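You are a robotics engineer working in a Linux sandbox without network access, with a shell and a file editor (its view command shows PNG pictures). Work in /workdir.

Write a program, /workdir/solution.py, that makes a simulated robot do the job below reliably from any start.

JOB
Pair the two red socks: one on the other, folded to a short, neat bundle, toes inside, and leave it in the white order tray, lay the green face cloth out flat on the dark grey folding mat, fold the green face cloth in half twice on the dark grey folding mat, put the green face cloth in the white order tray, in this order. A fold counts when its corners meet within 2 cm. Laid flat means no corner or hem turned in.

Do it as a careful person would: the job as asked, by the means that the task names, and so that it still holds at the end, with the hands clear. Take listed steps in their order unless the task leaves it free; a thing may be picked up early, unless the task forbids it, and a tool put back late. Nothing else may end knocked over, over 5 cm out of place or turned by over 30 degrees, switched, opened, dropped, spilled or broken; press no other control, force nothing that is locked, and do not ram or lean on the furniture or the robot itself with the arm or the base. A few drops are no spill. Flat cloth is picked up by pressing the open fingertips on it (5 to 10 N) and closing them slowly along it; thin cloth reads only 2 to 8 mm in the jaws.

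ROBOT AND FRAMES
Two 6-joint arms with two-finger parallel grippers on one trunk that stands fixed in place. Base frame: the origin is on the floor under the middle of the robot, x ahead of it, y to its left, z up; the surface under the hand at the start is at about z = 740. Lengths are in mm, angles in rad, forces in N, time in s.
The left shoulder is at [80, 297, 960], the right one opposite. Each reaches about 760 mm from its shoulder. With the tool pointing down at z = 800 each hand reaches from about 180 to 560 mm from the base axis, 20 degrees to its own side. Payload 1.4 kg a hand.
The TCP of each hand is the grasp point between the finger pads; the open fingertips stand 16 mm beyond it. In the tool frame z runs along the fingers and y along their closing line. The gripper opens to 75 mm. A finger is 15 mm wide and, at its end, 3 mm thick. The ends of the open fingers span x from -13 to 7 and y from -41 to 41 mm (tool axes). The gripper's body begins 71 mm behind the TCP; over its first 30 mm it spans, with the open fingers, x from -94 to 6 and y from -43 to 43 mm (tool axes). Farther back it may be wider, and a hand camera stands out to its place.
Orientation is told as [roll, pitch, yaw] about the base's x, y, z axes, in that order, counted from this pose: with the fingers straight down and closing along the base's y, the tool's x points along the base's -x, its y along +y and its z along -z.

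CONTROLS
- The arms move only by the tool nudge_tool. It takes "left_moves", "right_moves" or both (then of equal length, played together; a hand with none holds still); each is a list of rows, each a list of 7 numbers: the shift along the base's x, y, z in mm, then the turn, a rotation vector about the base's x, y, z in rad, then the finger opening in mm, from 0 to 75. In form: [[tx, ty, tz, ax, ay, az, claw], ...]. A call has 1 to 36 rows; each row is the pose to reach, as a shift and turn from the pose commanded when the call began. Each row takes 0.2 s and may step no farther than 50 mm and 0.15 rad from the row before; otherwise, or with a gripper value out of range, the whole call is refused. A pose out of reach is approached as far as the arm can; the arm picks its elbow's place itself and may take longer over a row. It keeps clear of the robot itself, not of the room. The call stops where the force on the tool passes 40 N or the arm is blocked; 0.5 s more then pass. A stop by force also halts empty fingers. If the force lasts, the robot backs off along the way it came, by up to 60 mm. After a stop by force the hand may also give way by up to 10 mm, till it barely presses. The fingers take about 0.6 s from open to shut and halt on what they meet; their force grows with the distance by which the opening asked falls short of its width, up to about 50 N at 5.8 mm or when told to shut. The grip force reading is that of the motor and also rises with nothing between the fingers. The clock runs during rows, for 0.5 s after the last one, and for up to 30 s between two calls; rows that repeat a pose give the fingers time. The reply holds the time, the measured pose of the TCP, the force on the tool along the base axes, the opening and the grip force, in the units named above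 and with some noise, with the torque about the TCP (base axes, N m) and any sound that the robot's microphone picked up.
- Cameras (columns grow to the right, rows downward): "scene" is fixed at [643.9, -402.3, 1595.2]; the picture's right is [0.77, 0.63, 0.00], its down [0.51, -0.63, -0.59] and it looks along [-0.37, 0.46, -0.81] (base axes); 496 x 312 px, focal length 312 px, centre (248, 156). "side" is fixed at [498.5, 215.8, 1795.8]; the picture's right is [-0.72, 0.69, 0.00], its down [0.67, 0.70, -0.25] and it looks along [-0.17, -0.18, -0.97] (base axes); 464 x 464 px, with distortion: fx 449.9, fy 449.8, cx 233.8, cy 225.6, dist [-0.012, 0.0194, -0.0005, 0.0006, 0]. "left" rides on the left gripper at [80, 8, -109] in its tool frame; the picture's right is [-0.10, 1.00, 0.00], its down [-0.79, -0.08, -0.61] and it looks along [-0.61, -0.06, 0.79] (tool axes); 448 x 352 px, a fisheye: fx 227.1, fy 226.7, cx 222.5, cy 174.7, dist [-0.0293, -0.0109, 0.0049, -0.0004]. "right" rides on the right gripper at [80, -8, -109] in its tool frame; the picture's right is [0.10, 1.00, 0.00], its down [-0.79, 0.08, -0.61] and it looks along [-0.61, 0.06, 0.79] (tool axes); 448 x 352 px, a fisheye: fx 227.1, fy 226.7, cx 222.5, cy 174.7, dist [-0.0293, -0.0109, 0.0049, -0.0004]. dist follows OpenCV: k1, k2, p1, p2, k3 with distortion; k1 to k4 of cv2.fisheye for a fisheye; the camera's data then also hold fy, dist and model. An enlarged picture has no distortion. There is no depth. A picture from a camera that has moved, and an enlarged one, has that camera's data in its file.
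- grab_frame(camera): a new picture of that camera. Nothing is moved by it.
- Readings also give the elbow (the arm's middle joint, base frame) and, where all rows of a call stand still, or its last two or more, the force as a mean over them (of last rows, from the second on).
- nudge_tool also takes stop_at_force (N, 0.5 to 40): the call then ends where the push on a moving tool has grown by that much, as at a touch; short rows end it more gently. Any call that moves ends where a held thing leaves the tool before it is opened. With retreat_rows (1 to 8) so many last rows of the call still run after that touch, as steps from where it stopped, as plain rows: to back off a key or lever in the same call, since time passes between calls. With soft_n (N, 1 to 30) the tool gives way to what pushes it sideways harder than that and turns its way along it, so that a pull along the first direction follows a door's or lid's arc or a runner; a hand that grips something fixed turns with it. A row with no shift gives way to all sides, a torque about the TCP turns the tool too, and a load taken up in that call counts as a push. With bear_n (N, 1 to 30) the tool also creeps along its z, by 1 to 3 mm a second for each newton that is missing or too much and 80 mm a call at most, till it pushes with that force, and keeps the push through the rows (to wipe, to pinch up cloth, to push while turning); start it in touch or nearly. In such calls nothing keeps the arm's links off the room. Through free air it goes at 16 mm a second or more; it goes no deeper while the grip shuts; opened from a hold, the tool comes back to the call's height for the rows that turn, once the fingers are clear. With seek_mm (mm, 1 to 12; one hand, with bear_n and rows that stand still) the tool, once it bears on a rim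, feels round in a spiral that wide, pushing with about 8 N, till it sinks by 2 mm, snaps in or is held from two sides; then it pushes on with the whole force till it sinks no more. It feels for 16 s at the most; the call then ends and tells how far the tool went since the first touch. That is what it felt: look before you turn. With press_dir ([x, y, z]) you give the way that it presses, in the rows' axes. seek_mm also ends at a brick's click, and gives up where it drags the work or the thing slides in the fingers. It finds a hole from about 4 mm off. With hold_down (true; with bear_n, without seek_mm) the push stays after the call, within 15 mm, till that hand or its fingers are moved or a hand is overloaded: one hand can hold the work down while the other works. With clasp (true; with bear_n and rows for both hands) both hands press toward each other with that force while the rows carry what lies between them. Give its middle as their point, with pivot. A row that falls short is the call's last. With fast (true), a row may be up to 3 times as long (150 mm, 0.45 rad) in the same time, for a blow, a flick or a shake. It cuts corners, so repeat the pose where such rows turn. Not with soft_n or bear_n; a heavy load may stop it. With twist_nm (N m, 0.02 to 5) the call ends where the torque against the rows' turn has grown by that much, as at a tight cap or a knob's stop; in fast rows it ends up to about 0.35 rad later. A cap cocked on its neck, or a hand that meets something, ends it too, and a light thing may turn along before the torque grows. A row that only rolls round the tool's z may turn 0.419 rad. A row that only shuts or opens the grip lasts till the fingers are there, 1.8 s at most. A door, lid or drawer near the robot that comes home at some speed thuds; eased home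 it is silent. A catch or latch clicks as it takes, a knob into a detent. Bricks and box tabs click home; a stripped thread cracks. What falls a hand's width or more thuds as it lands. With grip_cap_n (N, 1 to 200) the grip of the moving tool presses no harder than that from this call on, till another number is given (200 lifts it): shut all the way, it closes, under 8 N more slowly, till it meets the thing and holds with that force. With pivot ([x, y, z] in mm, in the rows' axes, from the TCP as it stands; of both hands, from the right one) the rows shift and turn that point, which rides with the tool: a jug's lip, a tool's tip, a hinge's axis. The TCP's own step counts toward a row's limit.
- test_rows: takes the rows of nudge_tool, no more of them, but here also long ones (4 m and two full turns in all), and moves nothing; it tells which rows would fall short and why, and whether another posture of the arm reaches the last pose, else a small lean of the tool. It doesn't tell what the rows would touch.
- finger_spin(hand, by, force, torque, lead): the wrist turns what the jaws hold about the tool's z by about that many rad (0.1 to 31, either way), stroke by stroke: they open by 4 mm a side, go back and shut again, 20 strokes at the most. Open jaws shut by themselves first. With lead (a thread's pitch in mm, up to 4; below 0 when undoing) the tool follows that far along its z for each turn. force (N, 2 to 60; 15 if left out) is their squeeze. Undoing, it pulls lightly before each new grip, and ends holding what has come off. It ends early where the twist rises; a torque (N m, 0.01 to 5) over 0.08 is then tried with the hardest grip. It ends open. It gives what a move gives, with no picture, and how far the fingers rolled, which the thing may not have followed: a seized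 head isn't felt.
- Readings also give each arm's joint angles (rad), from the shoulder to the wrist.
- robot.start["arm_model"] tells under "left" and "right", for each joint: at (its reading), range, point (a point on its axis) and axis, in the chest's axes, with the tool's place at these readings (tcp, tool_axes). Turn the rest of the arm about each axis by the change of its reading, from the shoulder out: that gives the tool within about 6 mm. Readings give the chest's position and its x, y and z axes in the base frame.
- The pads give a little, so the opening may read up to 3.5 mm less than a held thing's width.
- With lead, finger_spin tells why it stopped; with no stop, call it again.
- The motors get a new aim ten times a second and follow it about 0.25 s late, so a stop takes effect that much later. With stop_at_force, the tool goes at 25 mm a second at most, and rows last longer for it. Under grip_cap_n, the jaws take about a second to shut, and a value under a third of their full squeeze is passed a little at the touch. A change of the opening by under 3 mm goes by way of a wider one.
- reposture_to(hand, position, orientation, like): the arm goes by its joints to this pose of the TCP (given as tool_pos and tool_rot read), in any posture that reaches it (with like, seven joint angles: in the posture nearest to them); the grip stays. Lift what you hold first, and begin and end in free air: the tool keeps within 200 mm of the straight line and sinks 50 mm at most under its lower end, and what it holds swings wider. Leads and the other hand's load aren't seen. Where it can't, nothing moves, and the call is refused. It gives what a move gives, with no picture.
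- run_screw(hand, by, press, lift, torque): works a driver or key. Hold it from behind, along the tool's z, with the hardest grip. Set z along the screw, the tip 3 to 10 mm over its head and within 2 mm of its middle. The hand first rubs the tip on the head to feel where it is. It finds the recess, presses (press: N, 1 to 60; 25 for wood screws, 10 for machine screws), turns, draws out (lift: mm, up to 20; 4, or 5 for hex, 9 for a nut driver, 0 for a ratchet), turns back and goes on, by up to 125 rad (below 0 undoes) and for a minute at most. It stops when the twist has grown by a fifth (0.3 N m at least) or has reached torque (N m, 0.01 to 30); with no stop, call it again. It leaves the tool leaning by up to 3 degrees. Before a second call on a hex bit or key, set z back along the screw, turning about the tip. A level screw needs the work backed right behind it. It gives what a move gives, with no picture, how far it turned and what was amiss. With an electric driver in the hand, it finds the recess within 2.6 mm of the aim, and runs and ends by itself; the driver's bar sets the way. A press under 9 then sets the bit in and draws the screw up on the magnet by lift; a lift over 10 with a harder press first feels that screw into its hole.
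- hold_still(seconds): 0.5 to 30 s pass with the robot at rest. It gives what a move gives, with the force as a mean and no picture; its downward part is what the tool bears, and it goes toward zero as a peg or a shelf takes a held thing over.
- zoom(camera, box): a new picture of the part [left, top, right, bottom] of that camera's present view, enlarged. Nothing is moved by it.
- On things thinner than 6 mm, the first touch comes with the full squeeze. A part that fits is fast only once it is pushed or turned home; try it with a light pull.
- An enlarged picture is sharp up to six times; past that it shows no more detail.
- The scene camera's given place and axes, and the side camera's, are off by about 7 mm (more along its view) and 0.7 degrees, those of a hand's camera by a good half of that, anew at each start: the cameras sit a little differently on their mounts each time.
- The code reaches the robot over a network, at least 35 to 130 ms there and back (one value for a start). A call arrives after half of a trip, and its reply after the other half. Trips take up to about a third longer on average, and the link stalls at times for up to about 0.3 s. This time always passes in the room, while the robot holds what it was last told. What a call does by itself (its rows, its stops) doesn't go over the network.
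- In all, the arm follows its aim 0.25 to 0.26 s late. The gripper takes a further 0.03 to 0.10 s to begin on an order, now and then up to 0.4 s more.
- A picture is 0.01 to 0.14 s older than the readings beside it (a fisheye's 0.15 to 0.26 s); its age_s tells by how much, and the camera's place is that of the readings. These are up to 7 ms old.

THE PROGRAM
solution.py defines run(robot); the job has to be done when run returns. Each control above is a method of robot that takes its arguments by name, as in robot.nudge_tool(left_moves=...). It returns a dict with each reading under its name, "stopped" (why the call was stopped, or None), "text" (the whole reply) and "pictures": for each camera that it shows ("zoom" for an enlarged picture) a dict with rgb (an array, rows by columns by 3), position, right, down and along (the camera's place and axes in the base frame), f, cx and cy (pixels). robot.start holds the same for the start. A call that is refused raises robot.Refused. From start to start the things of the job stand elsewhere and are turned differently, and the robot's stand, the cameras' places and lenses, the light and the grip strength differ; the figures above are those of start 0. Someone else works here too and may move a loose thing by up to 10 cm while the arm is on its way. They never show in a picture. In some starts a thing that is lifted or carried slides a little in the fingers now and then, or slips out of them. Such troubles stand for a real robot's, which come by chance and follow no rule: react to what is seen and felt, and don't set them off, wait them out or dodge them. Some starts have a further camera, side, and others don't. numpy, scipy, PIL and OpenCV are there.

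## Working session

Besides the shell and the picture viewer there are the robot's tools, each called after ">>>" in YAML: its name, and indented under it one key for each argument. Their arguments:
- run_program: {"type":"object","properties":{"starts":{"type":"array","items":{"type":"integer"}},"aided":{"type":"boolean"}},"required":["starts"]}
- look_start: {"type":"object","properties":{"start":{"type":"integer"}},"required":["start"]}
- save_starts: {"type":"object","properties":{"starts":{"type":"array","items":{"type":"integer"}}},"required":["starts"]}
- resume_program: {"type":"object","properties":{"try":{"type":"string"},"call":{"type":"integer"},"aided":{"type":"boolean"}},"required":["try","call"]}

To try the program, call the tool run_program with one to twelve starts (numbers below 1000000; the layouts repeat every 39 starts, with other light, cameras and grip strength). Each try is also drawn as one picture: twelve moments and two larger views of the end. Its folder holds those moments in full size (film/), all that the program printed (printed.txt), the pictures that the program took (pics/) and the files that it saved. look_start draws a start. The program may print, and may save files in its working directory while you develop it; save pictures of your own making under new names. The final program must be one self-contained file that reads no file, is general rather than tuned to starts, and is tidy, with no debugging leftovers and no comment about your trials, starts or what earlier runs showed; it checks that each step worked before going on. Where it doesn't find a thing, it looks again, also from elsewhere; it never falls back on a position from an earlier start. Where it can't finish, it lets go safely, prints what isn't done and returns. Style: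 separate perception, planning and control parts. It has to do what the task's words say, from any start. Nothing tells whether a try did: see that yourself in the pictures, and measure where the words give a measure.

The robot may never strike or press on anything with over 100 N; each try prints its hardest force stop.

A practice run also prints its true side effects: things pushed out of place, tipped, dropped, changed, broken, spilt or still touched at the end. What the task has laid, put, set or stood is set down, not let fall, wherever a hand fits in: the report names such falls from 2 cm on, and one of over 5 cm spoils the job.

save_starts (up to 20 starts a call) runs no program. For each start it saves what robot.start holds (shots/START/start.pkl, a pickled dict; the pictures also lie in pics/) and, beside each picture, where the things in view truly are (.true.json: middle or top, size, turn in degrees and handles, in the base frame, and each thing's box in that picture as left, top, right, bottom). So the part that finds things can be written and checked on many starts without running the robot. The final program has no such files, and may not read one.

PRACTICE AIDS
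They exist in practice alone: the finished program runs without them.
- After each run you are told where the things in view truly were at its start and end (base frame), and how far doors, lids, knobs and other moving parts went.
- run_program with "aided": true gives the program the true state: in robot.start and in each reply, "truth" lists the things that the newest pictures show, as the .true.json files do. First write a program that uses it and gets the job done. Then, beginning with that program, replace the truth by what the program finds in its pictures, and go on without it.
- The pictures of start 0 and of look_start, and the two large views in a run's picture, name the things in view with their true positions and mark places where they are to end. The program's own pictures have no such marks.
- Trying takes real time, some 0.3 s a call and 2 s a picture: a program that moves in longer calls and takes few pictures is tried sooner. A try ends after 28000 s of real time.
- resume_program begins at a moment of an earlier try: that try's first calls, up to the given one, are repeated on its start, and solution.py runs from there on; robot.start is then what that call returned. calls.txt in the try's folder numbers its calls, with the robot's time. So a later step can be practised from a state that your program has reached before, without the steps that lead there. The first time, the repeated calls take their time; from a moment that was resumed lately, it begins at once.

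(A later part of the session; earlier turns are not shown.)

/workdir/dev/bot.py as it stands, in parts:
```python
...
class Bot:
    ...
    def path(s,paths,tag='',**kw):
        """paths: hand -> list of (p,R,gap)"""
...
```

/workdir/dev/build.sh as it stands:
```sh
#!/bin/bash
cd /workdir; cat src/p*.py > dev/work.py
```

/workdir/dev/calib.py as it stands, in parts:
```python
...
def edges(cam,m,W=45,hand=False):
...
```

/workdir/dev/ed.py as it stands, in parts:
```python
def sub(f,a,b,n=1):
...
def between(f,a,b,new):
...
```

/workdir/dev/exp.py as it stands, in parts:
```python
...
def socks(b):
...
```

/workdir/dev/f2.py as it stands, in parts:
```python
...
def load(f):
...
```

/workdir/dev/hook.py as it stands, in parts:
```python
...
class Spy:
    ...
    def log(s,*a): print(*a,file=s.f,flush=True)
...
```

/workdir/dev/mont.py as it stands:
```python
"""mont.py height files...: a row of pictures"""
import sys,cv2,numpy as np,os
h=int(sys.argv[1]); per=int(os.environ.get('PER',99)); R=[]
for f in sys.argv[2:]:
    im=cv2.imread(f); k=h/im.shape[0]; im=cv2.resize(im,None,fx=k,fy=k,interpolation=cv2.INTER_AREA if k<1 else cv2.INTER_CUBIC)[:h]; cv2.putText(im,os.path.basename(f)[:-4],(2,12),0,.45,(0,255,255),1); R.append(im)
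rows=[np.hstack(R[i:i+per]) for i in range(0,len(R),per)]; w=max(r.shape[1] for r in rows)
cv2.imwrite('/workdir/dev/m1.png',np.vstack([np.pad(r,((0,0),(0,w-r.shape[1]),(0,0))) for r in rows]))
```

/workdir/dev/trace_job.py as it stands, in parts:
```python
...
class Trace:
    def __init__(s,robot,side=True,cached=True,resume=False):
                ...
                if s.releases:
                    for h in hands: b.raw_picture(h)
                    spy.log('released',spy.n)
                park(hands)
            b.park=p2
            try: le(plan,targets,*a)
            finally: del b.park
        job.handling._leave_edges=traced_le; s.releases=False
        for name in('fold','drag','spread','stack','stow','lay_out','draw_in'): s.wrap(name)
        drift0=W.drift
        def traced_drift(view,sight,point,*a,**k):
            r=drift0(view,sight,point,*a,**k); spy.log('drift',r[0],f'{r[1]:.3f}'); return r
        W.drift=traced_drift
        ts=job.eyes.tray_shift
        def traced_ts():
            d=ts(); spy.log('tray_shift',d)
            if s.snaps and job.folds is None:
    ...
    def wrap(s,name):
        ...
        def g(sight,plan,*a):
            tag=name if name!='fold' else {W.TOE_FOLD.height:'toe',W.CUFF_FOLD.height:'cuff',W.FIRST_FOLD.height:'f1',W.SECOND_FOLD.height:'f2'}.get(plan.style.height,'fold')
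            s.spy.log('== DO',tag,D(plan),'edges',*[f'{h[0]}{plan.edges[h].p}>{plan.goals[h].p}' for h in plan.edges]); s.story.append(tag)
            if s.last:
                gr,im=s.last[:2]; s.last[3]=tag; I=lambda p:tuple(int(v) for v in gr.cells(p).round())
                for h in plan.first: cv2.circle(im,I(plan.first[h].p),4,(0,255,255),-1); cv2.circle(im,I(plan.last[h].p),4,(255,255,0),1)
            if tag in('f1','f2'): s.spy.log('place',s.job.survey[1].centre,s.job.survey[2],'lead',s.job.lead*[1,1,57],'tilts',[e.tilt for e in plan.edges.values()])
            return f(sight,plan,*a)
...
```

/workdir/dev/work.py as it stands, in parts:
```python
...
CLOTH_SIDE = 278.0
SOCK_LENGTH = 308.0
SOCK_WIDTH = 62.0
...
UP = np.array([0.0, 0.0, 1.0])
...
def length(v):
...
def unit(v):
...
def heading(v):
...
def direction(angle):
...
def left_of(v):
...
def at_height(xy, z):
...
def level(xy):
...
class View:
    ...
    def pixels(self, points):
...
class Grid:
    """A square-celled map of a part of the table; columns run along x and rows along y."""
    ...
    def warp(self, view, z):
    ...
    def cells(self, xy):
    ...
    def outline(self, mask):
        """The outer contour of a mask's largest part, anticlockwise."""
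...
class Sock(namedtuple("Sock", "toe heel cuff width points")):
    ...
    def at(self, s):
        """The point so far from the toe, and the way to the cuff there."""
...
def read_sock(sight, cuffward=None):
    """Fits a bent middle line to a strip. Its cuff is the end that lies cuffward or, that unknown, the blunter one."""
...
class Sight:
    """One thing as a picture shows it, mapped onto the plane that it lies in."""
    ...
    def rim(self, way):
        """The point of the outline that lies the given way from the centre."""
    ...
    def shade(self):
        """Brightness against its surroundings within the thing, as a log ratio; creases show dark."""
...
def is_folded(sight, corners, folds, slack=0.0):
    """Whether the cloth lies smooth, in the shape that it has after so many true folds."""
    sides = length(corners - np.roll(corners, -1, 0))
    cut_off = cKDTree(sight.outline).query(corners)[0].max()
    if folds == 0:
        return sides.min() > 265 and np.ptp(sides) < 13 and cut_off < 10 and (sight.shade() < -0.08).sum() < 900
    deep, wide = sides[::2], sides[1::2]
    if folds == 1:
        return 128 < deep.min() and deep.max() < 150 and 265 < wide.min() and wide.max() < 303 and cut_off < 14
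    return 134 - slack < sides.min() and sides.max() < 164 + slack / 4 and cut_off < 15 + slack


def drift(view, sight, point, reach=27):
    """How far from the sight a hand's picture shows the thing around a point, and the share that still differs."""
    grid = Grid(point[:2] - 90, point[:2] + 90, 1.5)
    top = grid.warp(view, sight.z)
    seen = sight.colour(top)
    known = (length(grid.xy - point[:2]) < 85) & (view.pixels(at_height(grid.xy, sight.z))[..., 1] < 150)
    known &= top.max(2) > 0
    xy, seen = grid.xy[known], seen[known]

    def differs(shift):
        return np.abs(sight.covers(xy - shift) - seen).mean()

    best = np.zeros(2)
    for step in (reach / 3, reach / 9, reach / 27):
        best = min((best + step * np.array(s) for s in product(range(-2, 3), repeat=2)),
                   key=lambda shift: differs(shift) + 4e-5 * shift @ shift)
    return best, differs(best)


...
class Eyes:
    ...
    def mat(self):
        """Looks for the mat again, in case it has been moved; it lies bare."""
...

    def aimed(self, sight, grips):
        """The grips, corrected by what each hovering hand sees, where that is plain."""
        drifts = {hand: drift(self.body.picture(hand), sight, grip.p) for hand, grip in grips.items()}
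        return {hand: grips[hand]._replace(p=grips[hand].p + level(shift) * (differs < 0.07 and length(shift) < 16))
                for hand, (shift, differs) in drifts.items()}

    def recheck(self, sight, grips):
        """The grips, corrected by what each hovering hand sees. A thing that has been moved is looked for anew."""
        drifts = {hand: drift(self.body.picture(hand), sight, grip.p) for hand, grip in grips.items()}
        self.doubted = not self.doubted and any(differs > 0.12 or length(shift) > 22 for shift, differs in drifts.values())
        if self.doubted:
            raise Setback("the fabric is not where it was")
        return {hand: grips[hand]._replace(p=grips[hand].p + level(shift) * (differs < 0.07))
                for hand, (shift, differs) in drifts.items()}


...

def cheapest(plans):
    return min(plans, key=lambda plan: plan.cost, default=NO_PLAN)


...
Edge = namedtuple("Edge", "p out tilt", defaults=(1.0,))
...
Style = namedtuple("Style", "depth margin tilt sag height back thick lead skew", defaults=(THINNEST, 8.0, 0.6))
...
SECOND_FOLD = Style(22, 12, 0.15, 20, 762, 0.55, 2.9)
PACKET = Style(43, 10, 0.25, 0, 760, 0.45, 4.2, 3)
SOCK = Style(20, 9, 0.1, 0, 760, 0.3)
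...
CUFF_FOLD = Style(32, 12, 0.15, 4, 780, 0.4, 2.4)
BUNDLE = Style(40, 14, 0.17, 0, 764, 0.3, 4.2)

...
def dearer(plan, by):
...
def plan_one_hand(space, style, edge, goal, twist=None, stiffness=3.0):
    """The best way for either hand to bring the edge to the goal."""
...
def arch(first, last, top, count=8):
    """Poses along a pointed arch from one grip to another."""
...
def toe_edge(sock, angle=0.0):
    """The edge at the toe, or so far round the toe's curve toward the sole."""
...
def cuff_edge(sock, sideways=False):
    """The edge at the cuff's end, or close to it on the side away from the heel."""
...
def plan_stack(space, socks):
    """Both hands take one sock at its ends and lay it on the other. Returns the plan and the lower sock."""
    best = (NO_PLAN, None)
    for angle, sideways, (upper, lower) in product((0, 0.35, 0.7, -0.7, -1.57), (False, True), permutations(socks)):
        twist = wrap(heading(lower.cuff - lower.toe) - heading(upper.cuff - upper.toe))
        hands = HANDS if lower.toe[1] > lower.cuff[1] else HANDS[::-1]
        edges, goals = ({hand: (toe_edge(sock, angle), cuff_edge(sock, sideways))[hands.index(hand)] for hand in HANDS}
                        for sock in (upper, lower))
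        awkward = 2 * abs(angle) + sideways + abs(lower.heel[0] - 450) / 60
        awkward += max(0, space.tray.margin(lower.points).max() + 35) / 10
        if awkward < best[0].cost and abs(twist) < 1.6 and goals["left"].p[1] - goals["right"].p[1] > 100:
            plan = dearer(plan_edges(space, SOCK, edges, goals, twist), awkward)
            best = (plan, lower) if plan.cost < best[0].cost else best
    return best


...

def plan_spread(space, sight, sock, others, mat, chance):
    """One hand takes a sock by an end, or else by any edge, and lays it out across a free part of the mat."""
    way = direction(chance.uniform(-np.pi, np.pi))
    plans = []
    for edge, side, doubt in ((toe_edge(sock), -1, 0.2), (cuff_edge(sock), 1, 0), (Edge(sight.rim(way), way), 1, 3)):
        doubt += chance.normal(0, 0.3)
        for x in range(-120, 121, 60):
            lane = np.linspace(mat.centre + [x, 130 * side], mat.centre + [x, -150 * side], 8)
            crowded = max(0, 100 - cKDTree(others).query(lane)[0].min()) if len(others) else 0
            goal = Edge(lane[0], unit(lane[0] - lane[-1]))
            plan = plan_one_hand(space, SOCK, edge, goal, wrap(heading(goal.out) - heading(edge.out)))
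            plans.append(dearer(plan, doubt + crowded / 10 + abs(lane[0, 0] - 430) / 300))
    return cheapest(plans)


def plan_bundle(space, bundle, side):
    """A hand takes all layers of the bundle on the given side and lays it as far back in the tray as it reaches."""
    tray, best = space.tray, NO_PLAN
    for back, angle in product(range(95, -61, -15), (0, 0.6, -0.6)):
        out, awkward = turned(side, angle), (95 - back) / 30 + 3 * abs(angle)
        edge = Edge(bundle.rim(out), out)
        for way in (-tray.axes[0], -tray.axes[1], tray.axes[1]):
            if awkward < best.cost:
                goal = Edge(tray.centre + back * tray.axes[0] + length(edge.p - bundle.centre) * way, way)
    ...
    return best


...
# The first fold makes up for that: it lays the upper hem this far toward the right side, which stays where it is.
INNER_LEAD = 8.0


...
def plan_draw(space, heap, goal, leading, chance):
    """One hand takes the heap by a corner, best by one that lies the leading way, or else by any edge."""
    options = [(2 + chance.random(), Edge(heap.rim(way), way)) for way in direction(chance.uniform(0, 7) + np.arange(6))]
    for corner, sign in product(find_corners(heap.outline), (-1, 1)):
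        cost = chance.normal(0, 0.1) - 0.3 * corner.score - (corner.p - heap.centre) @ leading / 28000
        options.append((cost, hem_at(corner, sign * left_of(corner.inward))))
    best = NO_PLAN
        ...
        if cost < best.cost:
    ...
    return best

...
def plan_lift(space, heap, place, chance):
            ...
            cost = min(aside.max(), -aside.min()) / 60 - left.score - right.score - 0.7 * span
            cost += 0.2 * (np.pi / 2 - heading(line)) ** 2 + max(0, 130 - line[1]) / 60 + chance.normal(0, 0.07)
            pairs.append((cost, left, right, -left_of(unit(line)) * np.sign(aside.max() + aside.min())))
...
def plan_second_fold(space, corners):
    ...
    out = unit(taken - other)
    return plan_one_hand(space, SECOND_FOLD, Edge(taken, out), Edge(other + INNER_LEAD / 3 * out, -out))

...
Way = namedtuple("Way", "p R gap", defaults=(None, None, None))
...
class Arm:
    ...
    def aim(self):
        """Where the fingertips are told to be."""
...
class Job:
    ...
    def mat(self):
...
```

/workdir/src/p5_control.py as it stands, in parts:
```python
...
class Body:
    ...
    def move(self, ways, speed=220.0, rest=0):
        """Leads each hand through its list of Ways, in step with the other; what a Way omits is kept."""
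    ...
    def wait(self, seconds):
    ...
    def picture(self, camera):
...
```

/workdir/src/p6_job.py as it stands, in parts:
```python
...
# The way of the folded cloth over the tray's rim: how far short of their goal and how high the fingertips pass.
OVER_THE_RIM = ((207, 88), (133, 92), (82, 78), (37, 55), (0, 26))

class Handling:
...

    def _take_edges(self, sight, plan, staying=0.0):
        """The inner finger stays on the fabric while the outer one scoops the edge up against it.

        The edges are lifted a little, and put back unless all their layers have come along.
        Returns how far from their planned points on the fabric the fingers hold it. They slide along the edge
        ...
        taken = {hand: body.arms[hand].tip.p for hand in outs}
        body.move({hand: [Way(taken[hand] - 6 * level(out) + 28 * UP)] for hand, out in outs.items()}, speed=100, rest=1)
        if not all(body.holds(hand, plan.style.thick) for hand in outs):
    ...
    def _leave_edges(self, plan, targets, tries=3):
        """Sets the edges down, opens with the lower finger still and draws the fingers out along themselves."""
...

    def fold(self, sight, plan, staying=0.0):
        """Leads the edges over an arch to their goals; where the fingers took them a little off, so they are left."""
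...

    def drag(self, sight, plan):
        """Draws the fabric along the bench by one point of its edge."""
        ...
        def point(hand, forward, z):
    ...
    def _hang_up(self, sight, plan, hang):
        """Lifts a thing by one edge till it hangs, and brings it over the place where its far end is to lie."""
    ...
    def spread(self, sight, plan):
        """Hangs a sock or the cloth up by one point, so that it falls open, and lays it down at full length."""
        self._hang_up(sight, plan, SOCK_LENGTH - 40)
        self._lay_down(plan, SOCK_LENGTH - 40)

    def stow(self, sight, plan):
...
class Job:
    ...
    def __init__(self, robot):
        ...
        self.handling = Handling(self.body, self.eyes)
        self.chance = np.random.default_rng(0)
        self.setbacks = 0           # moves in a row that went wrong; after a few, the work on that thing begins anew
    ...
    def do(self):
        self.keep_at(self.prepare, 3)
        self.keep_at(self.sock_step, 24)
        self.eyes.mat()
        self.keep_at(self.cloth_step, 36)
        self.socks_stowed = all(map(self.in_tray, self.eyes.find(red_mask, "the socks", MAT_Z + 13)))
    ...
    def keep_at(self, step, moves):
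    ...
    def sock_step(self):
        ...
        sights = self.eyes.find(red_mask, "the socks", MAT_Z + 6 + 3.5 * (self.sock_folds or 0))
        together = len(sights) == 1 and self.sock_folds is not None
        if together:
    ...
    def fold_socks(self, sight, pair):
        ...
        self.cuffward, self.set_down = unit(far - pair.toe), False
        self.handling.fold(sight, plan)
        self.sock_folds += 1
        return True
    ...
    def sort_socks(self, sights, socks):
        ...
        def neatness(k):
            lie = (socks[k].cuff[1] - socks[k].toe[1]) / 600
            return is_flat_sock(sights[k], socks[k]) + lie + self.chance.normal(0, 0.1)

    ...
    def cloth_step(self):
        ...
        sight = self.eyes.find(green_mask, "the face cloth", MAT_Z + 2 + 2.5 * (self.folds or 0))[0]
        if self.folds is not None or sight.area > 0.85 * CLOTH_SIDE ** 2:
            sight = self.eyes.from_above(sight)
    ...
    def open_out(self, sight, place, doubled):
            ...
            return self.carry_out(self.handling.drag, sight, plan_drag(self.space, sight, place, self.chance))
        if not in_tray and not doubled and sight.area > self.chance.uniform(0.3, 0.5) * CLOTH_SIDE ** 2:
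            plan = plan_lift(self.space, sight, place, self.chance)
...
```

```bash
cd /workdir; cat src/p2_socks.py; grep -A12 "== LOOK 12 " runs/053_start1095/log.txt | cut -c1-260;  grep -A10 "== LOOK 8 " runs/053_start1095/log.txt | cut -c1-200
```

```text
# ======================================================================================
# Perception: socks
# ======================================================================================

class Sock(namedtuple("Sock", "toe heel cuff width points")):
    """A sock lying flat: its middle line from the toe by the heel to the cuff, and the points it covers."""

    @property
    def foot(self):
        return length(self.heel - self.toe)

    @property
    def size(self):
        return self.foot + length(self.cuff - self.heel)

    @property
    def bulge(self):
        """The way in which the heel stands out."""
        aside = left_of(unit(self.cuff - self.toe))
        return aside * np.sign(aside @ (self.heel - self.toe))

    def at(self, s):
        """The point so far from the toe, and the way to the cuff there."""
        way = unit(self.heel - self.toe) if s < self.foot else unit(self.cuff - self.heel)
        return self.heel + (s - self.foot) * way, way


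def read_sock(sight, cuffward=None):
    """Fits a bent middle line to a strip. Its cuff is the end that lies cuffward or, that unknown, the blunter one."""
    points, cell = sight.grid.xy[::2, ::2][sight.mask[::2, ::2]], 2 * sight.grid.cell
    pairs = cKDTree(points).query_pairs(2.3 * cell, output_type="ndarray")
    graph = sparse.coo_matrix((length(points[pairs[:, 0]] - points[pairs[:, 1]]), pairs.T), (len(points),) * 2)
    far = dijkstra(graph, False, 0)
    for _ in range(2):
        near, far = far, dijkstra(graph, False, np.where(np.isfinite(far), far, 0).argmax())
    share = near / (near + far)
    ends = []
    for half in (share, 1 - share):
        outer, inner = (points[(half > low) & (half < low + 0.12)].mean(0) for low in (0.14, 0.28))
        way, limb = unit(outer - inner), points[half < 0.42]
        for _ in range(3):
            along, across = (limb - outer) @ way, (limb - outer) @ left_of(way)
            stations = along.max() - np.linspace(0.12, 0.34, 12) * far[np.isfinite(far)].max()
            slices = [across[np.abs(along - s) < 3] for s in stations]
            known = [(s, (c.min() + c.max()) / 2, np.ptp(c)) for s, c in zip(stations, slices) if len(c)]
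            s, middle, width = np.transpose(known)
            slope, offset = np.polyfit(s, middle, 1)
            outer, way = outer + offset * left_of(way), unit(way + slope * left_of(way))
        along = (limb - outer) @ way
        reach = np.percentile(along, 99.5)
        ends.append(((along > reach - 14).sum() if cuffward is None else way @ cuffward, outer + reach * way, way, np.median(width) + cell))
    (_, toe, toe_way, width), (_, cuff, cuff_way, _) = sorted(ends, key=lambda end: end[0])
    heel = points[np.abs(share - 0.5) < 0.03].mean(0)
    if abs(toe_way @ left_of(cuff_way)) > 0.3:
        crossing = toe + toe_way * np.linalg.solve(np.c_[toe_way, -cuff_way], cuff - toe)[0]
        heel = crossing if length(crossing - heel) < 45 else heel
    return Sock(toe, heel, cuff, width, points)


def is_flat_sock(sight, sock):
    return abs(sock.size / SOCK_LENGTH - 1) < 0.1 and 0.7 < sight.area / (SOCK_LENGTH * SOCK_WIDTH) < 1.15


def is_pair(sight, pair, folds):
    """Whether one sock lies on the other all along: at full length or, after a fold, with the toes turned in."""
    shortest, longest = (0.87, 1.12) if folds == 0 else (0.56, 0.8)
    return shortest < pair.size / SOCK_LENGTH < longest and sight.area < SOCK_WIDTH * (pair.size + 70)


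def is_bundle(sight):
    return Rect.around(sight.outline).long < 138 and sight.area < 0.57 * SOCK_LENGTH * SOCK_WIDTH
== LOOK 12 call 223 [a12.8 206x80 s205][a10.7 141x130 s224] at [193.   52.6] tray [428. 368.]
== DO spread 3.7 l[213.2 -25.8]y-155l36>[227.8 191.9]y-10 edges l[217.8 -45.3]>[227.8 211.9]
#225 [395|1598] nudge  L26 [215.9 -28.3 805. ] Fz=2.0 g=29.6/0
drift [-3. -4.] 0.022
#227 [396|1602] nudge  L3 [217.  -30.5 758. ] Fz=0.7 g=29.6/0 !left hand out of reach, : row 2 (row 2: the arm would meet the robot's body; short by 3.0 mm and 0.0 rad)
SETBACK left hand out of reach, approached as far as the arm can
#228 [398|1605] nudge  L1 [218.8 -31.  757.7] Fz=1.1 g=39.7/0 R1 [ 259.3 -497.2  938.4] Fz=-2.5 g=39.5/0
#229 [404|1610] nudge  L26 [260.3 496.9 935.2] Fz=-1.2 g=39.7/0 R26 [ 259.4 -497.6  938.5] Fz=-1.3 g=39.5/0
== LOOK 13 call 232 [a12.8 206x80 s205][a10.6 141x130 s224] at [193.   52.6] tray [428. 368.]
== DO spread 3.7 l[213.3 -25.7]y-155l36>[227.8 191.9]y-10 edges l[217.9 -45.2]>[227.8 211.9]
#234 [413|1627] nudge  L26 [221.6 -39.6 818.4] Fz=1.0 g=29.8/0
drift [-2. -4.] 0.017
#236 [415|1630] nudge  L3 [224.  -44.  769.8] Fz=2.1 g=29.8/0
== LOOK 8 call 158 [a15.1 245x104 s245][a12.4 252x99 s276] at [219.5 101.7] tray [428. 368.]
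== DO spread 2.8 l[332.5 -52.6]y-25l4>[407.8 191.9]y-135 edges l[317.1 -65.4]>[407.8 211.9]
#160 [270|1203] nudge  L18 [332.1 -70.4 824.1] Fz=2.6 g=29.5/0
drift [ 1. -4.] 0.009
#162 [272|1206] nudge  L3 [333.3 -74.5 772. ] Fz=1.9 g=29.5/0
#163 [273|1207] nudge  L2 [328.8 -71.1 747.4] Fz=3.0 g=29.5/0
close_in l [ 5.9 -4.7 28. ] > [ 1.4 -1.4  3.4]
#164 [274|1210] nudge  L2 [327.6 -70.8 742.5] Fz=9.9 g=29.5/0
#165 [276|1217] nudge {'grip_cap_n': 200} L7 [331.8 -63.4 742.2] Fz=9.9 g=2.5/55
#166 [277|1221] nudge {'grip_cap_n': 45} L2 [333.9 -60.6 744.2] Fz=3.2 g=2.5/55
#167 [278|1226] nudge  L3 [335.8 -58.9 758.9] Fz=-6.5 g=2.5/55
```

```bash
cd /workdir; grep -A16 -m1 "== DO stow" runs/053_start1107/log.txt | cut -c1-150; grep -B9 "passed its limit" runs/053_start1116/log.txt | head -10 | cut -c1-190; grep -A4 "^#167" runs/053_start1095/log.txt | cut -c1-150; grep -A10 -m1 "== DO f2" runs/053_start1116/log.txt | cut -c1-150 | tail -7;  grep -h -A11 "== DO stow" runs/053_start*/log.txt runs/044_start*/log.txt | grep -A1 "45}" | grep -v "45}\|--" | sed 's/.*g=//' | tr '\n' ' '; PER=9 python3 dev/mont.py 200 runs/053_start1107/s0[3-9]*.png runs/053_start1107/s1[0-6]*.png
```

```text
== DO stow 0.2 l[495.9  35.4]y-20l16>[574.4 383.2]y-80 edges l[481.1  -1.7]>[534.7 377.8]
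#85 [137|842] nudge  L17 [485.7   7.8 825.5] Fz=2.3 g=53.7/0
drift [ 3. -3.] 0.030
#87 [138|848] nudge  L3 [490.4   4.4 778.7] Fz=1.6 g=53.7/0
#88 [139|857] nudge  L2 [490.5   4.9 752.7] Fz=2.8 g=53.7/0
close_in l [ 0.7 -2.6 30.5] > [ 0.8 -2.1  4.5]
#89 [140|872] nudge  L2 [490.5   5.2 746.3] Fz=8.9 g=53.7/0
#90 [142|916] nudge {'grip_cap_n': 200} L7 [502.2  26.5 749.1] Fz=11.3 g=5.4/13
#91 [143|935] nudge {'grip_cap_n': 45} L2 [503.7  27.7 751.4] Fz=4.4 g=4.0/53
#92 [145|955] nudge  L4 [502.9  31.2 775.8] Fz=-1.4 g=4.4/53
#93 [150|1017] nudge  L21 [636.5 394.5 887.5] Fz=-3.0 g=4.3/53
tray_shift [0. 0. 0.]
#96 [154|1070] nudge  L10 [568.5 385.3 759.7] Fz=-2.5 g=4.3/52
#97 [155|1080] nudge  L1 [573.1 385.2 763.4] Fz=-2.6 g=4.3/52
close_in l [-5.8  2.1 -4.3] > [-1.3  2.  -0.6]
#98 [156|1097] nudge  L5 [568.2 385.3 826.9] Fz=-0.5 g=29.7/0
#99 [160|1102] nudge  L15 [259.9 498.7 930.2] Fz=-2.4 g=39.7/0
drift [1. 1.] 0.007
== DO f1 0.8 l[520.2  78.1]y-85l28>[296.6  62.9]y-95 r[ 524.3 -168.2]y90l16>[ 291.4 -174.7]y90 edges l[544.2  78. ]>[267.6  71. ] r[ 548.3 -168.2]>[ 266.4 -175.6]
place [396.7 -42.2] 0.9558688955687685 lead [0. 0. 0.] tilts [1, 1]
#326 [542|2010] nudge  L11 [534.5  85.4 829.9] Fz=1.9 g=32.9/0 R11 [ 516.  -174.7  817.1] Fz=0.4 g=32.8/0
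drift [ 3. -2.] 0.005
drift [ 0. -1.] 0.010
#329 [544|2014] nudge  L3 [535.8  83.5 769.1] Fz=0.9 g=32.9/0 R3 [ 539.1 -169.2  770.7] Fz=0.0 g=32.8/0
#330 [545|2015] nudge  L2 [540.4  78.3 748.3] Fz=1.2 g=32.9/0 R2 [ 543.  -168.1  751.4] Fz=1.3 g=32.8/0
close_in l [-3.9  5.9 22.7] > [0.7 0.8 1.9] r [-1.8 -0.1 25.4] > [2.2 1.1 6.1]
#331 [546|2018] nudge  L2 [543.1  77.9 743.1] Fz=1.9 g=32.9/0 R2 [ 541.4 -167.8  743.4] Fz=1.9 g=32.8/0 STOP stopped in row 2 (right hand): the force on the tool passed its limit at 40 N (th
#167 [278|1226] nudge  L3 [335.8 -58.9 758.9] Fz=-6.5 g=2.5/55
#168 [281|1237] nudge  L30 [355.6 -34.5 779.5] Fz=-3.7 g=2.1/55 STOP stopped in row 9 (left hand): the force on the tool passed its limit at 48 N (the
SETBACK stopped in row 9 (left hand): the force on the tool passed its limit at 48 N (the readings are from after the stop); the commanded pose is now
#169 [282|1240] nudge  R1 [ 261.4 -496.8  937.5] Fz=-0.8 g=40.1/0
#170 [283|1244] nudge  R4 [ 261.5 -496.8  937.5] Fz=1.2 g=40.1/0
#187 [316|1459] nudge  R3 [317.7 106.5 770.5] Fz=-0.2 g=33.8/0
#188 [317|1461] nudge  R2 [326.8 109.5 755.5] Fz=1.3 g=33.8/0
close_in r [-5.8  1.8 24.7] > [3.3 4.8 9.6]
#189 [318|1463] nudge  R2 [325.7 107.2 745.4] Fz=6.8 g=34.1/0
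#190 [320|1471] nudge {'grip_cap_n': 200} R7 [322.9  91.5 746.6] Fz=9.7 g=3.2/8
#191 [321|1474] nudge {'grip_cap_n': 45} R2 [323.4  91.1 748.4] Fz=3.3 g=2.4/56
#192 [322|1478] nudge  R3 [317.8  82.9 762.5] Fz=-2.3 g=2.4/56
8.3/40 7.2/43 7.6/43 4.4/53 6.7/43 5.5/46 7.5/44 6.0/43 5.6/48 6.7/47 6.4/47 7.5/44 7.7/43 7.4/43 8.2/44 7.5/44 7.0/46 7.0/50 5.5/60 7.7/45 7.4/51 7.0/49 7.8/50 6.3/25 8.0/37 7.0/43 8.1/41 8.8/44 7.3/43 4.1/51 8.1/42 7.5/50 4.2/56 8.4/52 8.3/45 7.4/42 
```

View /workdir/dev/m1.png

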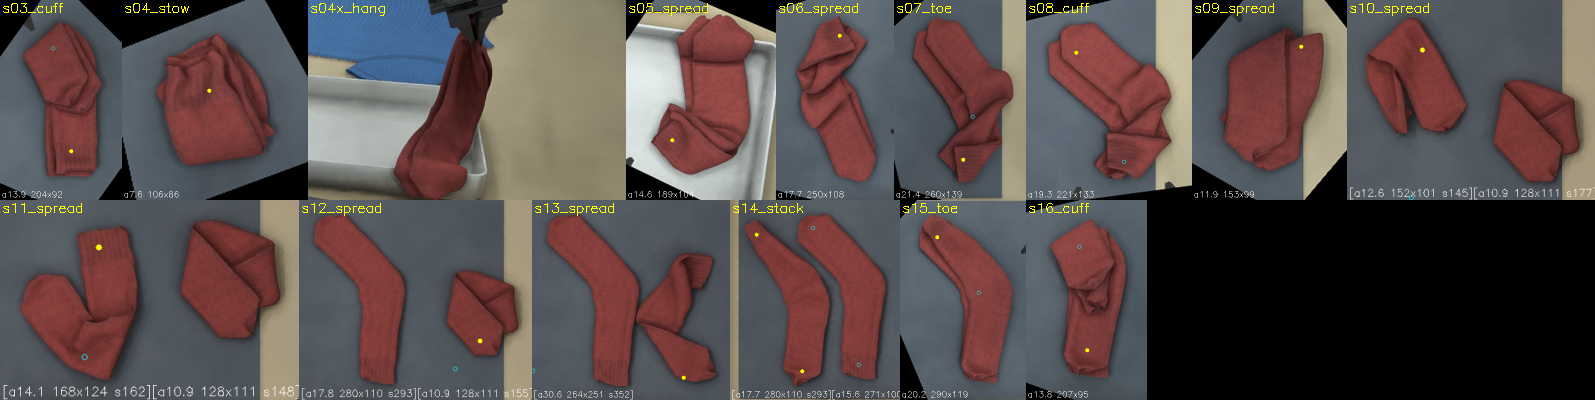

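```bash
cd /workdir; cat > dev/sockstat.py <<'E'
import sys; sys.path.insert(0,'/workdir/dev')
from work import *
import pickle,glob,os
def sight(a):
    m=np.unpackbits(a['mask'])[:a['top'][...,0].size].reshape(a['top'].shape[:2])>0; g=Grid(a['low'],a['low']+np.array(m.shape[::-1])-.5,1.); return Sight(g,a['top'],m,a['z'],red_mask)
R=[]
for f in sorted(glob.glob('/workdir/runs/*/s*_toe.png')):
    d=os.path.dirname(f); k=int(os.path.basename(f)[1:3])
    if not os.path.exists(d+f'/above{k:02d}.pkl'): continue
    try: a=pickle.load(open(d+f'/above{k:02d}.pkl','rb')); x=sight(a)
    except Exception as e: continue
    s=read_sock(x,a.get('cuffward')); line=np.array([s.at(t)[0] for t in np.arange(0,s.size,2)]); dist=cKDTree(line).query(x.outline)[0]; idx=cKDTree(line).query(x.outline)[1]*2; mid=(idx>35)&(idx<s.size-25)
    bend=np.degrees(np.arccos(s.at(0)[1]@s.at(s.size)[1]))
    R.append((x.area/1000,s.size,s.foot,bend,dist.max(),dist[mid].min(),dist[mid].std(),(x.shade()<-.12).sum(),d.split('/')[-1]+f':{k}'))
A=np.array([r[:-1] for r in R]); np.set_printoptions(precision=1,suppress=True); print(len(A),'area size foot bend dmax dmin dsd dark'); print(np.percentile(A,[0,5,25,50,75,95,100],axis=0))
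for r in R:
    if r[0]>23.3 or not 295<r[1]<328 or r[4]>48 or r[6]>5 or not 25<r[3]<58: print(np.array(r[:-1]),r[-1])
E
python3 dev/sockstat.py
```

```text
61 area size foot bend dmax dmin dsd dark
[[  19.9  280.8  113.8   43.9   39.    14.9    1.7  766. ]
 [  20.2  301.8  147.    45.7   40.8   25.9    2.  1019. ]
 [  20.6  307.3  149.8   50.8   42.5   28.3    2.3 1233. ]
 [  21.1  309.4  151.7   53.3   44.3   29.6    2.6 1368. ]
 [  21.5  311.7  153.2   54.4   46.2   30.5    2.9 1628. ]
 [  22.3  313.7  156.    56.3   48.3   31.9    3.6 2310. ]
 [  25.4  342.5  174.5   64.2   59.9   33.9    9.7 2396. ]]
[  21.6  299.2  146.4   44.1   48.3   29.     3.6 2396. ] 044_start241:2
[  25.4  342.5  174.5   45.7   54.    20.8    9.4 1667. ] 053_start1095:3
[  21.4  280.8  113.8   64.2   59.9   14.9    9.7 2385. ] 053_start1107:7
[  22.   302.8  148.3   46.9   49.    31.     3.6 2314. ] 053_start1112:2
```

```bash
cd /workdir; cp -r src dev/src_053; cat dev/ed.py; python3 - <<'E'
import re
s=open('/workdir/dev/sockstat.py').read().replace('s*_toe.png','s*_cuff.png').split("for r in R:")[0]
exec(s)
for r in R:
    if r[0]>15.5 or not 185<r[1]<218: print(np.array(r[:-1]),r[-1])
E
PER=6 python3 dev/mont.py 290 runs/053_start1120/s12*.png runs/053_start1120/s2[3-4]*.png runs/053_start1121/s1[67]*.png runs/053_start1112/s*draw_in.png
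```

```text
def sub(f,a,b,n=1):
    s=open(f).read(); assert s.count(a)>=1,(f,a); open(f,'w').write(s.replace(a,b) if n==0 else s.replace(a,b,n))
def between(f,a,b,new):
    s=open(f).read(); i=s.index(a); j=s.index(b,i) if b else len(s); open(f,'w').write(s[:i]+new+s[j:])
H,K,S,L,Y,P,C,J=('/workdir/src/'+n+'.py' for n in 'p0_head p1_calib p2_socks p3_cloth p3_eyes p4_plan p5_control p6_job'.split())
62 area size foot bend dmax dmin dsd dark
[[  12.2  140.9   58.8    2.    40.9   17.8    2.  1162. ]
 [  13.6  191.3   63.6   11.    41.7   27.6    2.1 1369. ]
 [  13.9  195.7   67.9   25.5   42.7   29.7    3.1 1529.8]
 [  14.5  198.4   73.4   30.8   44.6   31.3    3.7 1734. ]
 [  15.1  201.4   78.2   36.1   47.7   32.9    4.7 1951.8]
 [  16.   209.7   94.3   45.    55.7   34.2    6.7 2258.3]
 [  19.3  244.8   97.2   66.    71.6   34.5   13.5 2376. ]]
[  12.2  140.9   70.6   10.5   71.6   17.9   13.5 1318. ] 024_start182:6
[  15.6  209.8   79.1   51.8   48.4   32.3    4.6 1861. ] 024_start185:4
[  15.5  200.    86.6   20.9   47.6   34.1    4.3 1830. ] 035_start195:3
[  16.   197.7   86.5   20.5   51.6   32.2    6.3 2283. ] 035_start219:3
[  15.7  201.9   73.8   22.6   47.    32.7    4.  2133. ] 036_start234:3
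[  16.   200.8   83.5   22.9   50.2   31.6    5.9 2085. ] 036_start258:3
[  19.3  244.8   93.2   66.    55.    24.2    6.7 2126. ] 053_start1107:8
[  16.3  214.3   66.3   44.7   44.7   31.3    3.1 2259. ] 053_start1112:3
[  16.2  202.1   81.1   23.7   50.6   32.1    5.7 2246. ] 053_start1116:3
```

View /workdir/dev/m1.png

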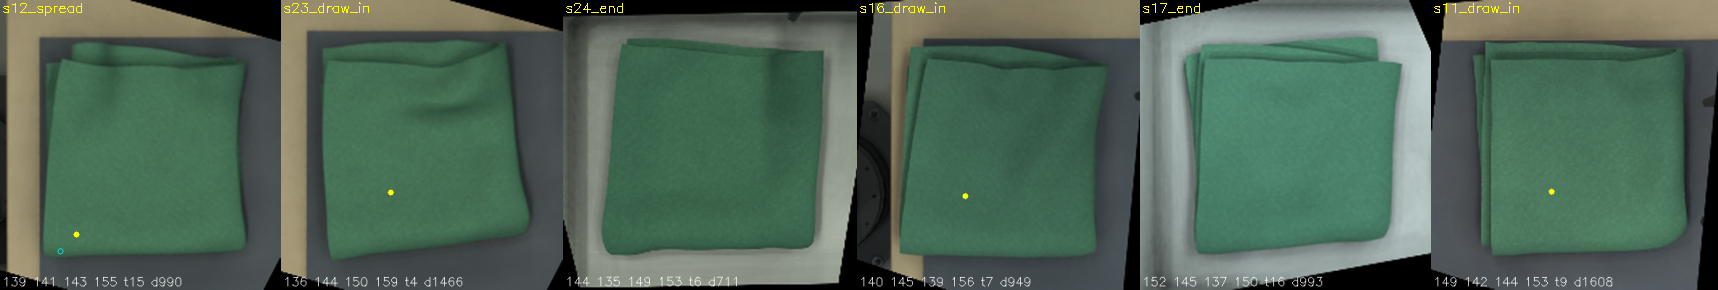

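```bash
cd /workdir; cat > /tmp/e1.py <<'E'
import sys; sys.path.insert(0,'/workdir/dev')
from ed import *
# --- socks
sub(S,'''    @property
    def bulge(self):
        """The way in which the heel stands out."""
        aside = left_of(unit(self.cuff - self.toe))
        return aside * np.sign(aside @ (self.heel - self.toe))
''','''    @property
    def face(self):
        """Which side is up: 1 if, from the toe to the cuff, the heel stands out to the right, else -1."""
        return 1 if left_of(self.cuff - self.toe) @ (self.heel - self.toe) < 0 else -1

    @property
    def bulge(self):
        """The way in which the heel stands out."""
        return -self.face * left_of(unit(self.cuff - self.toe))
''')
between(S,'def is_flat_sock','def is_bundle','''def unevenness(sight, sock):
    """How much the distance from the middle line to the outline varies, short of the ends."""
    stations = np.arange(0, sock.size, 2.0)
    distances, nearest = cKDTree([sock.at(s)[0] for s in stations]).query(sight.outline)
    flanks = np.abs(stations[nearest] - sock.size / 2) < sock.size / 2 - 35
    return distances[flanks].std() if flanks.any() else np.inf


def is_flat_sock(sight, sock):
    return (abs(sock.size / SOCK_LENGTH - 1) < 0.1 and 0.75 < sight.area / (SOCK_LENGTH * SOCK_WIDTH) < 1.15
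            and unevenness(sight, sock) < 7)


def is_pair(sight, pair, folds):
    """Whether one sock lies on the other all along: at full length or, after a fold, with the toes turned in."""
    shortest, longest, roughest = (0.9, 1.09, 6.5) if folds == 0 else (0.56, 0.75, 9)
    return (shortest < pair.size / SOCK_LENGTH < longest and sight.area < SOCK_WIDTH * (pair.size + 70)
            and unevenness(sight, pair) < roughest)


''')
# --- cloth
sub(L,"deep.max() < 150 and","deep.max() < 146 and")
between(L,'def drift(','    xy, seen = grid','''def drift(view, sight, point, beyond=np.zeros(2), reach=27):
    """How far from the sight a hand's picture shows the thing around a point, and the share that still differs.

    If a way is given, only what lies that way beyond the point counts, and farther out.
    """
    radius = 85 + 20 * length(beyond)
    grid = Grid(point[:2] - radius, point[:2] + radius, 1.5)
    top = grid.warp(view, sight.z)
    seen = sight.colour(top)
    known = (length(grid.xy - point[:2]) < radius) & (view.pixels(at_height(grid.xy, sight.z))[..., 1] < 150)
    known &= (top.max(2) > 0) & ((grid.xy - point[:2]) @ beyond > -10)
''')
between(Y,'    def aimed(','    def recheck','''    def aim(self, sight, hand, point, onward):
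        """How far off a hand that brings an edge that way sees the fabric around its goal, where that is plain."""
        shift, differs = drift(self.body.picture(hand), sight, point, onward)
        return level(shift) * (differs < 0.07 and length(shift) < 30)

''')
# --- plans
sub(P,"PACKET = Style(43, 10,","PACKET = Style(37, 10,")
sub(P,"BUNDLE = Style(40, 14, 0.17, 0, 764, 0.3, 4.2)","BUNDLE = Style(40, 14, 0.17, 0, 764, 0.3, 4.9)")
sub(P,"INNER_LEAD = 8.0\n",'''INNER_LEAD = 5.0

# The stiff spine draws the second fold's edge back, so it is set down this far beyond its goal and toward the hems.
SPRING_BACK = np.array([10.0, 5.0])
''')
sub(P,"Edge(other + INNER_LEAD / 3 * out, -out))","Edge(other + SPRING_BACK @ [-out, left_of(out)], -out))")
sub(P,'''def cheapest(plans):''','''class Chance:
    """Random choices among plans. They stray the farther, the longer the moves have changed nothing."""

    def __init__(self):
        self.source, self.last, self.stuck = np.random.default_rng(0), None, 0

    def note(self, sight):
        same = self.last and abs(sight.area / self.last.area - 1) < 0.03 and length(sight.centre - self.last.centre) < 20
        self.last, self.stuck = sight, min(self.stuck + 1, 4) if same else 0

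    def doubt(self, size):
        return self.source.normal(0, size * (1 + 3 * self.stuck))

    def ways(self, count):
        return direction(2 * np.pi * (self.source.random() + np.arange(count) / count))


def cheapest(plans):''')
sub(P,"if awkward < best[0].cost and abs(twist) < 1.6 and goals","if awkward < best[0].cost and upper.face == lower.face and abs(twist) < 1.6 and goals")
between(P,'def plan_spread(','def plan_bundle','''def plan_spread(space, sight, sock, others, mat, chance):
    """One hand takes a sock by an end, or else by any edge, and lays it out across a free part of the mat.

    A sock that lies flat is turned over if its heel would face the robot.
    """
    flip = np.pi * (is_flat_sock(sight, sock) and sock.face < 0)
    options = [(toe_edge(sock), -1, 0.2), (cuff_edge(sock), 1, 0)]
    options += [(Edge(sight.rim(way), way), 1, 3) for way in chance.ways(2)]
    plans = []
    for edge, side, doubt in options:
        doubt += chance.doubt(0.3)
        for x in np.linspace(max(mat.x - 100, 340), min(mat.x + 130, 540), 5):
            cuff, heel, toe = np.array([x, mat.y]) + [(0, 135), (5, -20), (-75, -140)]
            lane = np.vstack([np.linspace(cuff, heel, 5), np.linspace(heel, toe, 5)])
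            crowded = max(0, 75 - cKDTree(others).query(lane)[0].min()) if len(others) else 0
            goal = Edge(cuff, np.array([0, 1.0])) if side > 0 else Edge(toe, unit(toe - cuff))
            twist = wrap(heading(goal.out) - heading(edge.out) + flip)
            plan = plan_one_hand(space, SOCK, edge, goal, twist)
            plans.append(dearer(plan, doubt + crowded / 8 + 0.2 * abs(twist) + abs(x - 460) / 300))
    return cheapest(plans)


''')
sub(P,"options = [(2 + chance.random(), Edge(heap.rim(way), way)) for way in direction(chance.uniform(0, 7) + np.arange(6))]","options = [(2.5 + chance.doubt(0.3), Edge(heap.rim(way), way)) for way in chance.ways(6)]")
sub(P,"cost = chance.normal(0, 0.1) -","cost = chance.doubt(0.1) -")
sub(P,"chance.normal(0, 0.07)","chance.doubt(0.07)")
# --- handling
sub(J,"((207, 88), (133, 92), (82, 78), (37, 55), (0, 26))","((213, 92), (139, 97), (86, 82), (39, 57), (0, 26))")
sub(J,"def _take_edges(self, sight, plan, staying=0.0):","def _take_edges(self, sight, plan, staying=0.0, inward=6.0):")
sub(J,"The edges are lifted a little, and put back","The edges are lifted a little, and inward, and put back")
sub(J,'''        body.move({hand: [Way(taken[hand] - 6 * level(out) + 28 * UP)] for hand, out in outs.items()}, speed=100, rest=1)''','''        body.move({hand: [Way(taken[hand] - inward * level(out) + 28 * UP)] for hand, out in outs.items()}, 100, rest=1)''')
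between(J,'    def fold(self','    def drag(','''    def _arches(self, sight, plan, staying=0.0):
        """Takes the edges. Returns where to leave them, as far off as they were taken, and the arches that lead there."""
        targets, arches = {}, {}
        for hand, miss in self._take_edges(sight, plan, staying, 16).items():
            out, onward = plan.edges[hand].out, plan.goals[hand].out
            first, last = plan.first[hand], plan.last[hand]
            targets[hand] = last.p + level((miss @ out) * onward - (miss @ left_of(out)) * left_of(onward))
            first = first._replace(p=first.p + level(miss))
            top = length(targets[hand] - first.p) / 2 - plan.style.sag
            arches[hand] = [Way(*pose) for pose in arch(first, last._replace(p=targets[hand] + 8 * UP), top)[1:]]
        return targets, arches

    def fold_socks(self, sight, plan):
        targets, arches = self._arches(sight, plan)
        self.body.move(arches, speed=[120] + [150] * 4 + [120] * 2, rest=1)
        self._leave_edges(plan, targets)

    def fold_cloth(self, sight, plan):
        """Folds true: short of the goal each hand looks where the lower layer now lies."""
        targets, arches = self._arches(sight, plan, 0.75)
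        self.body.move({hand: ways[:-2] for hand, ways in arches.items()}, speed=[120] + [150] * 3 + [120], rest=2)
        shifts = {hand: self.eyes.aim(sight, hand, plan.last[hand].p, goal.out) for hand, goal in plan.goals.items()}
        self.body.move({hand: [Way(way.p + shifts[hand], way.R) for way in ways[-2:]] for hand, ways in arches.items()},
                       speed=110, rest=1)
        self._leave_edges(plan, {hand: target + shifts[hand] for hand, target in targets.items()})

''')
sub(J,"        self.handling.fold(sight, plan)\n","        self.handling.fold_socks(sight, plan)\n")
sub(J,'''        self._hang_up(sight, plan, SOCK_LENGTH - 40)
''','''        self._hang_up(sight, plan, SOCK_LENGTH - 40)
        self.body.wait(2.0)
''')
sub(J,"self.chance = np.random.default_rng(0)","self.chance = Chance()")
sub(J,"self.keep_at(self.sock_step, 24)","self.keep_at(self.sock_step, 36)")
sub(J,"self.keep_at(self.cloth_step, 36)","self.keep_at(self.cloth_step, 48)")
sub(J,'''        together = len(sights) == 1''','''        self.chance.note(sights[-1])
        together = len(sights) == 1''')
sub(J,"return is_flat_sock(sights[k], socks[k]) + lie + self.chance.normal(0, 0.1)","return is_flat_sock(sights[k], socks[k]) * (2 + socks[k].face / 2) + lie + self.chance.doubt(0.1)")
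sub(J,'''        if self.folds is not None or sight.area > 0.85''','''        self.chance.note(sight)
        if self.folds is not None or sight.area > 0.85''')
sub(J,"sight.area > self.chance.uniform(0.3, 0.5) * CLOTH_SIDE ** 2","sight.area > (0.4 + self.chance.doubt(0.05)) * CLOTH_SIDE ** 2")
# --- trace
T='/workdir/dev/trace_job.py'
sub(T,"for name in('fold','drag'","for name in('fold_socks','fold_cloth','drag'")
sub(T,"tag=name if name!='fold' else","tag=name if name[:4]!='fold' else")
sub(T,"r=drift0(view,sight,point,*a,**k); spy.log('drift',r[0],f'{r[1]:.3f}'); return r","""r=drift0(view,sight,point,*a,**k); spy.log('aim' if a else 'drift',r[0],f'{r[1]:.3f}')
            if a:
                g=Grid(point[:2]-100,point[:2]+100,0.8); im=np.ascontiguousarray(g.warp(view,sight.z)[...,::-1]); known=(view.pixels(at_height(g.xy,sight.z))[...,1]<150)&((g.xy-point[:2])@a[0]>-10); im[~known]=im[~known]*0.6
                for p in sight.outline[::4]+r[0]: cv2.circle(im,tuple(g.cells(p).round().astype(int).tolist()),0,(0,0,255),-1)
                cv2.putText(im,f'{r[0]} {r[1]:.3f}',(3,240),0,.45,(0,255,255),1); cv2.imwrite(f'a{s.k:02d}_{spy.n}.png',im)
            return r""")
E
python3 /tmp/e1.py && bash dev/build.sh && python3 -c "
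import sys; sys.path.insert(0,'dev'); import work"; cat dev/dry.py | head -50; ls runs/053_start1095/look*.pkl | wc -l
```

```text
"""dry run of the manoeuvres on a perfect robot: reports infeasible plans and bad rows"""
import sys; sys.path.insert(0,'/workdir/dev')
from t5 import *
import types
class Fake:
    class Refused(Exception): pass
    def __init__(s,n):
        s.start=pickle.load(open(f'/workdir/shots/{n}/start.pkl','rb')); s.r=dict(s.start); s.bad=[]; s.tag=''; s.rows=0
    def nudge_tool(s,**kw):
        b=s.body; poses={h:[b.arms[h].command] for h in HANDS}
        for h in HANDS:
            c=b.arms[h].command
            for m in kw.get(h+'_moves',[]): poses[h].append(Pose(c.p+m[:3],turn(m[3:6])@c.R))
            if h+'_moves' in kw:
                P=poses[h][-1]; s.r[h+'_tool_pos']=P.p; s.r[h+'_tool_rot']=Rotation.from_matrix(P.R@tool_axes(0).T).as_euler('xyz'); s.r[h+'_finger_gap']=max(kw[h+'_moves'][-1][6],6)
        n=max(map(len,poses.values())); s.rows+=n-1; B={}
        for h in HANDS:
            L=poses[h]+poses[h][-1:]*(n-len(poses[h])); T=Pose(np.array([p.p for p in L]),np.array([p.R for p in L])); ch=b.arms[h].chain
            _,sl,roll=ch.solve(T); B[h]=ch.balls(T)
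            if h+'_moves' not in kw: continue
            k=sl.argmin()
            if sl[k]<(0.03 if 'grip_cap_n' not in kw else 0.0): s.bad.append(f'{s.tag}:{h[0]} slack{sl[k]:.2f}@{T.p[k]}')
            if np.abs(roll).max()>ch.most_roll-.01 or np.abs(np.diff(roll)).max()>.5: s.bad.append(f'{s.tag}:{h[0]} roll')
            if b.space._off_robot(B[h]).min()<-8: s.bad.append(f'{s.tag}:{h[0]} robot{b.space._off_robot(B[h]).min():.0f}')
            if 'grip_cap_n' not in kw and b.space._off_bench(B[h]).min()<2: s.bad.append(f'{s.tag}:{h[0]} bench{b.space._off_bench(B[h]).min():.0f}@{T.p[b.space._off_bench(B[h]).argmin()]}row{b.space._off_bench(B[h]).argmin()}of{n}')
            tip=T.p+T.R@TIP; m=b.space.tray.margin(tip)
            if ((m>-8)&(m<14)&(tip[:,2]<788)).any(): s.bad.append(f'{s.tag}:{h[0]} rim')
        d=(length(B['left'][:,:,None]-B['right'][:,None])-Kinematics.RADII[:,None]-Kinematics.RADII).min()
        if d<-6: s.bad.append(f'{s.tag}:arms{d:.0f}')
        s.r['stopped']=None; return s.r
def rectsight(r,z=745):
    g=Grid(r.centre-230,r.centre+230,1.); return Sight(g,np.zeros(g.xy.shape[:2]+(3,),np.uint8),r.margin(g.xy)>0,z,green_mask)
def go(n,rng,reps=1):
    sp,mat,tray,S,socks=setup(n); F=Fake(n); job=Job(F); b=F.body=job.body; b.space.tray=tray; sp=b.space; Hd=job.handling
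    job.eyes.recheck=lambda s,g:g; job.eyes.tray_shift=lambda:0.; b.park(); F.bad=[]; costs={}
    def do(tag,f,sight,plan,*a):
        F.tag=tag; costs.setdefault(tag,[]).append(round(float(plan.cost),1))
        if np.isfinite(plan.cost): f(sight,plan,*a)
    def look(sight):
        F.tag='look'; h,pose=sp.lookout(sight.outline); b.move({h:[Way(at_height(pose.p,max(pose.p[2],920)),pose.R),Way(*pose)]}); b.park([h])
    pl=cloth_place(sp,mat)[0]; job.eyes.aimed=lambda s,g:g
    for _ in range(reps):
        r=Rect(*(pl.centre+rng.normal(0,7,2)),rng.normal(0,.03),278,278); x=rectsight(r); q=r.corners; look(x)
        P=plan_folds(sp,q); do('f1',Hd.fold_cloth,x,P); do('relay',Hd.lay_out,x,plan_lift(sp,x,pl,rng))
        r=Rect(*(r.centre-70*r.axes[0]),r.yaw,139,284); x=rectsight(r); look(x); P=plan_second_fold(sp,r.corners); do('f2',Hd.fold_cloth,x,P)
        do('shake',Hd.spread,x,plan_shake_out(sp,x,pl,rng))
        if P.first:
            r=Rect(*(r.centre+70*next(iter(P.goals.values())).out),r.yaw,142,146); x=rectsight(r); look(x); do('pk',Hd.draw_in,x,plan_packet(sp,r.corners))
        x=rectsight(Rect(*(tray.centre-70*tray.axes[0]-50*tray.axes[1]),tray.yaw,142,146)); do('restow',Hd.draw_in,x,plan_packet(sp,four_corners(x.outline)))
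        x=rectsight(Rect(*(mat.centre+[-50,-10]),1.2,115,92)); P=plan_bundle(sp,x,-direction(1.2)); do('bundle',Hd.stow,x,P); g=P.goals['left']; costs['back']=[round(float((g.p-55*g.out-tray.centre)@tray.axes[0]))]
24
```

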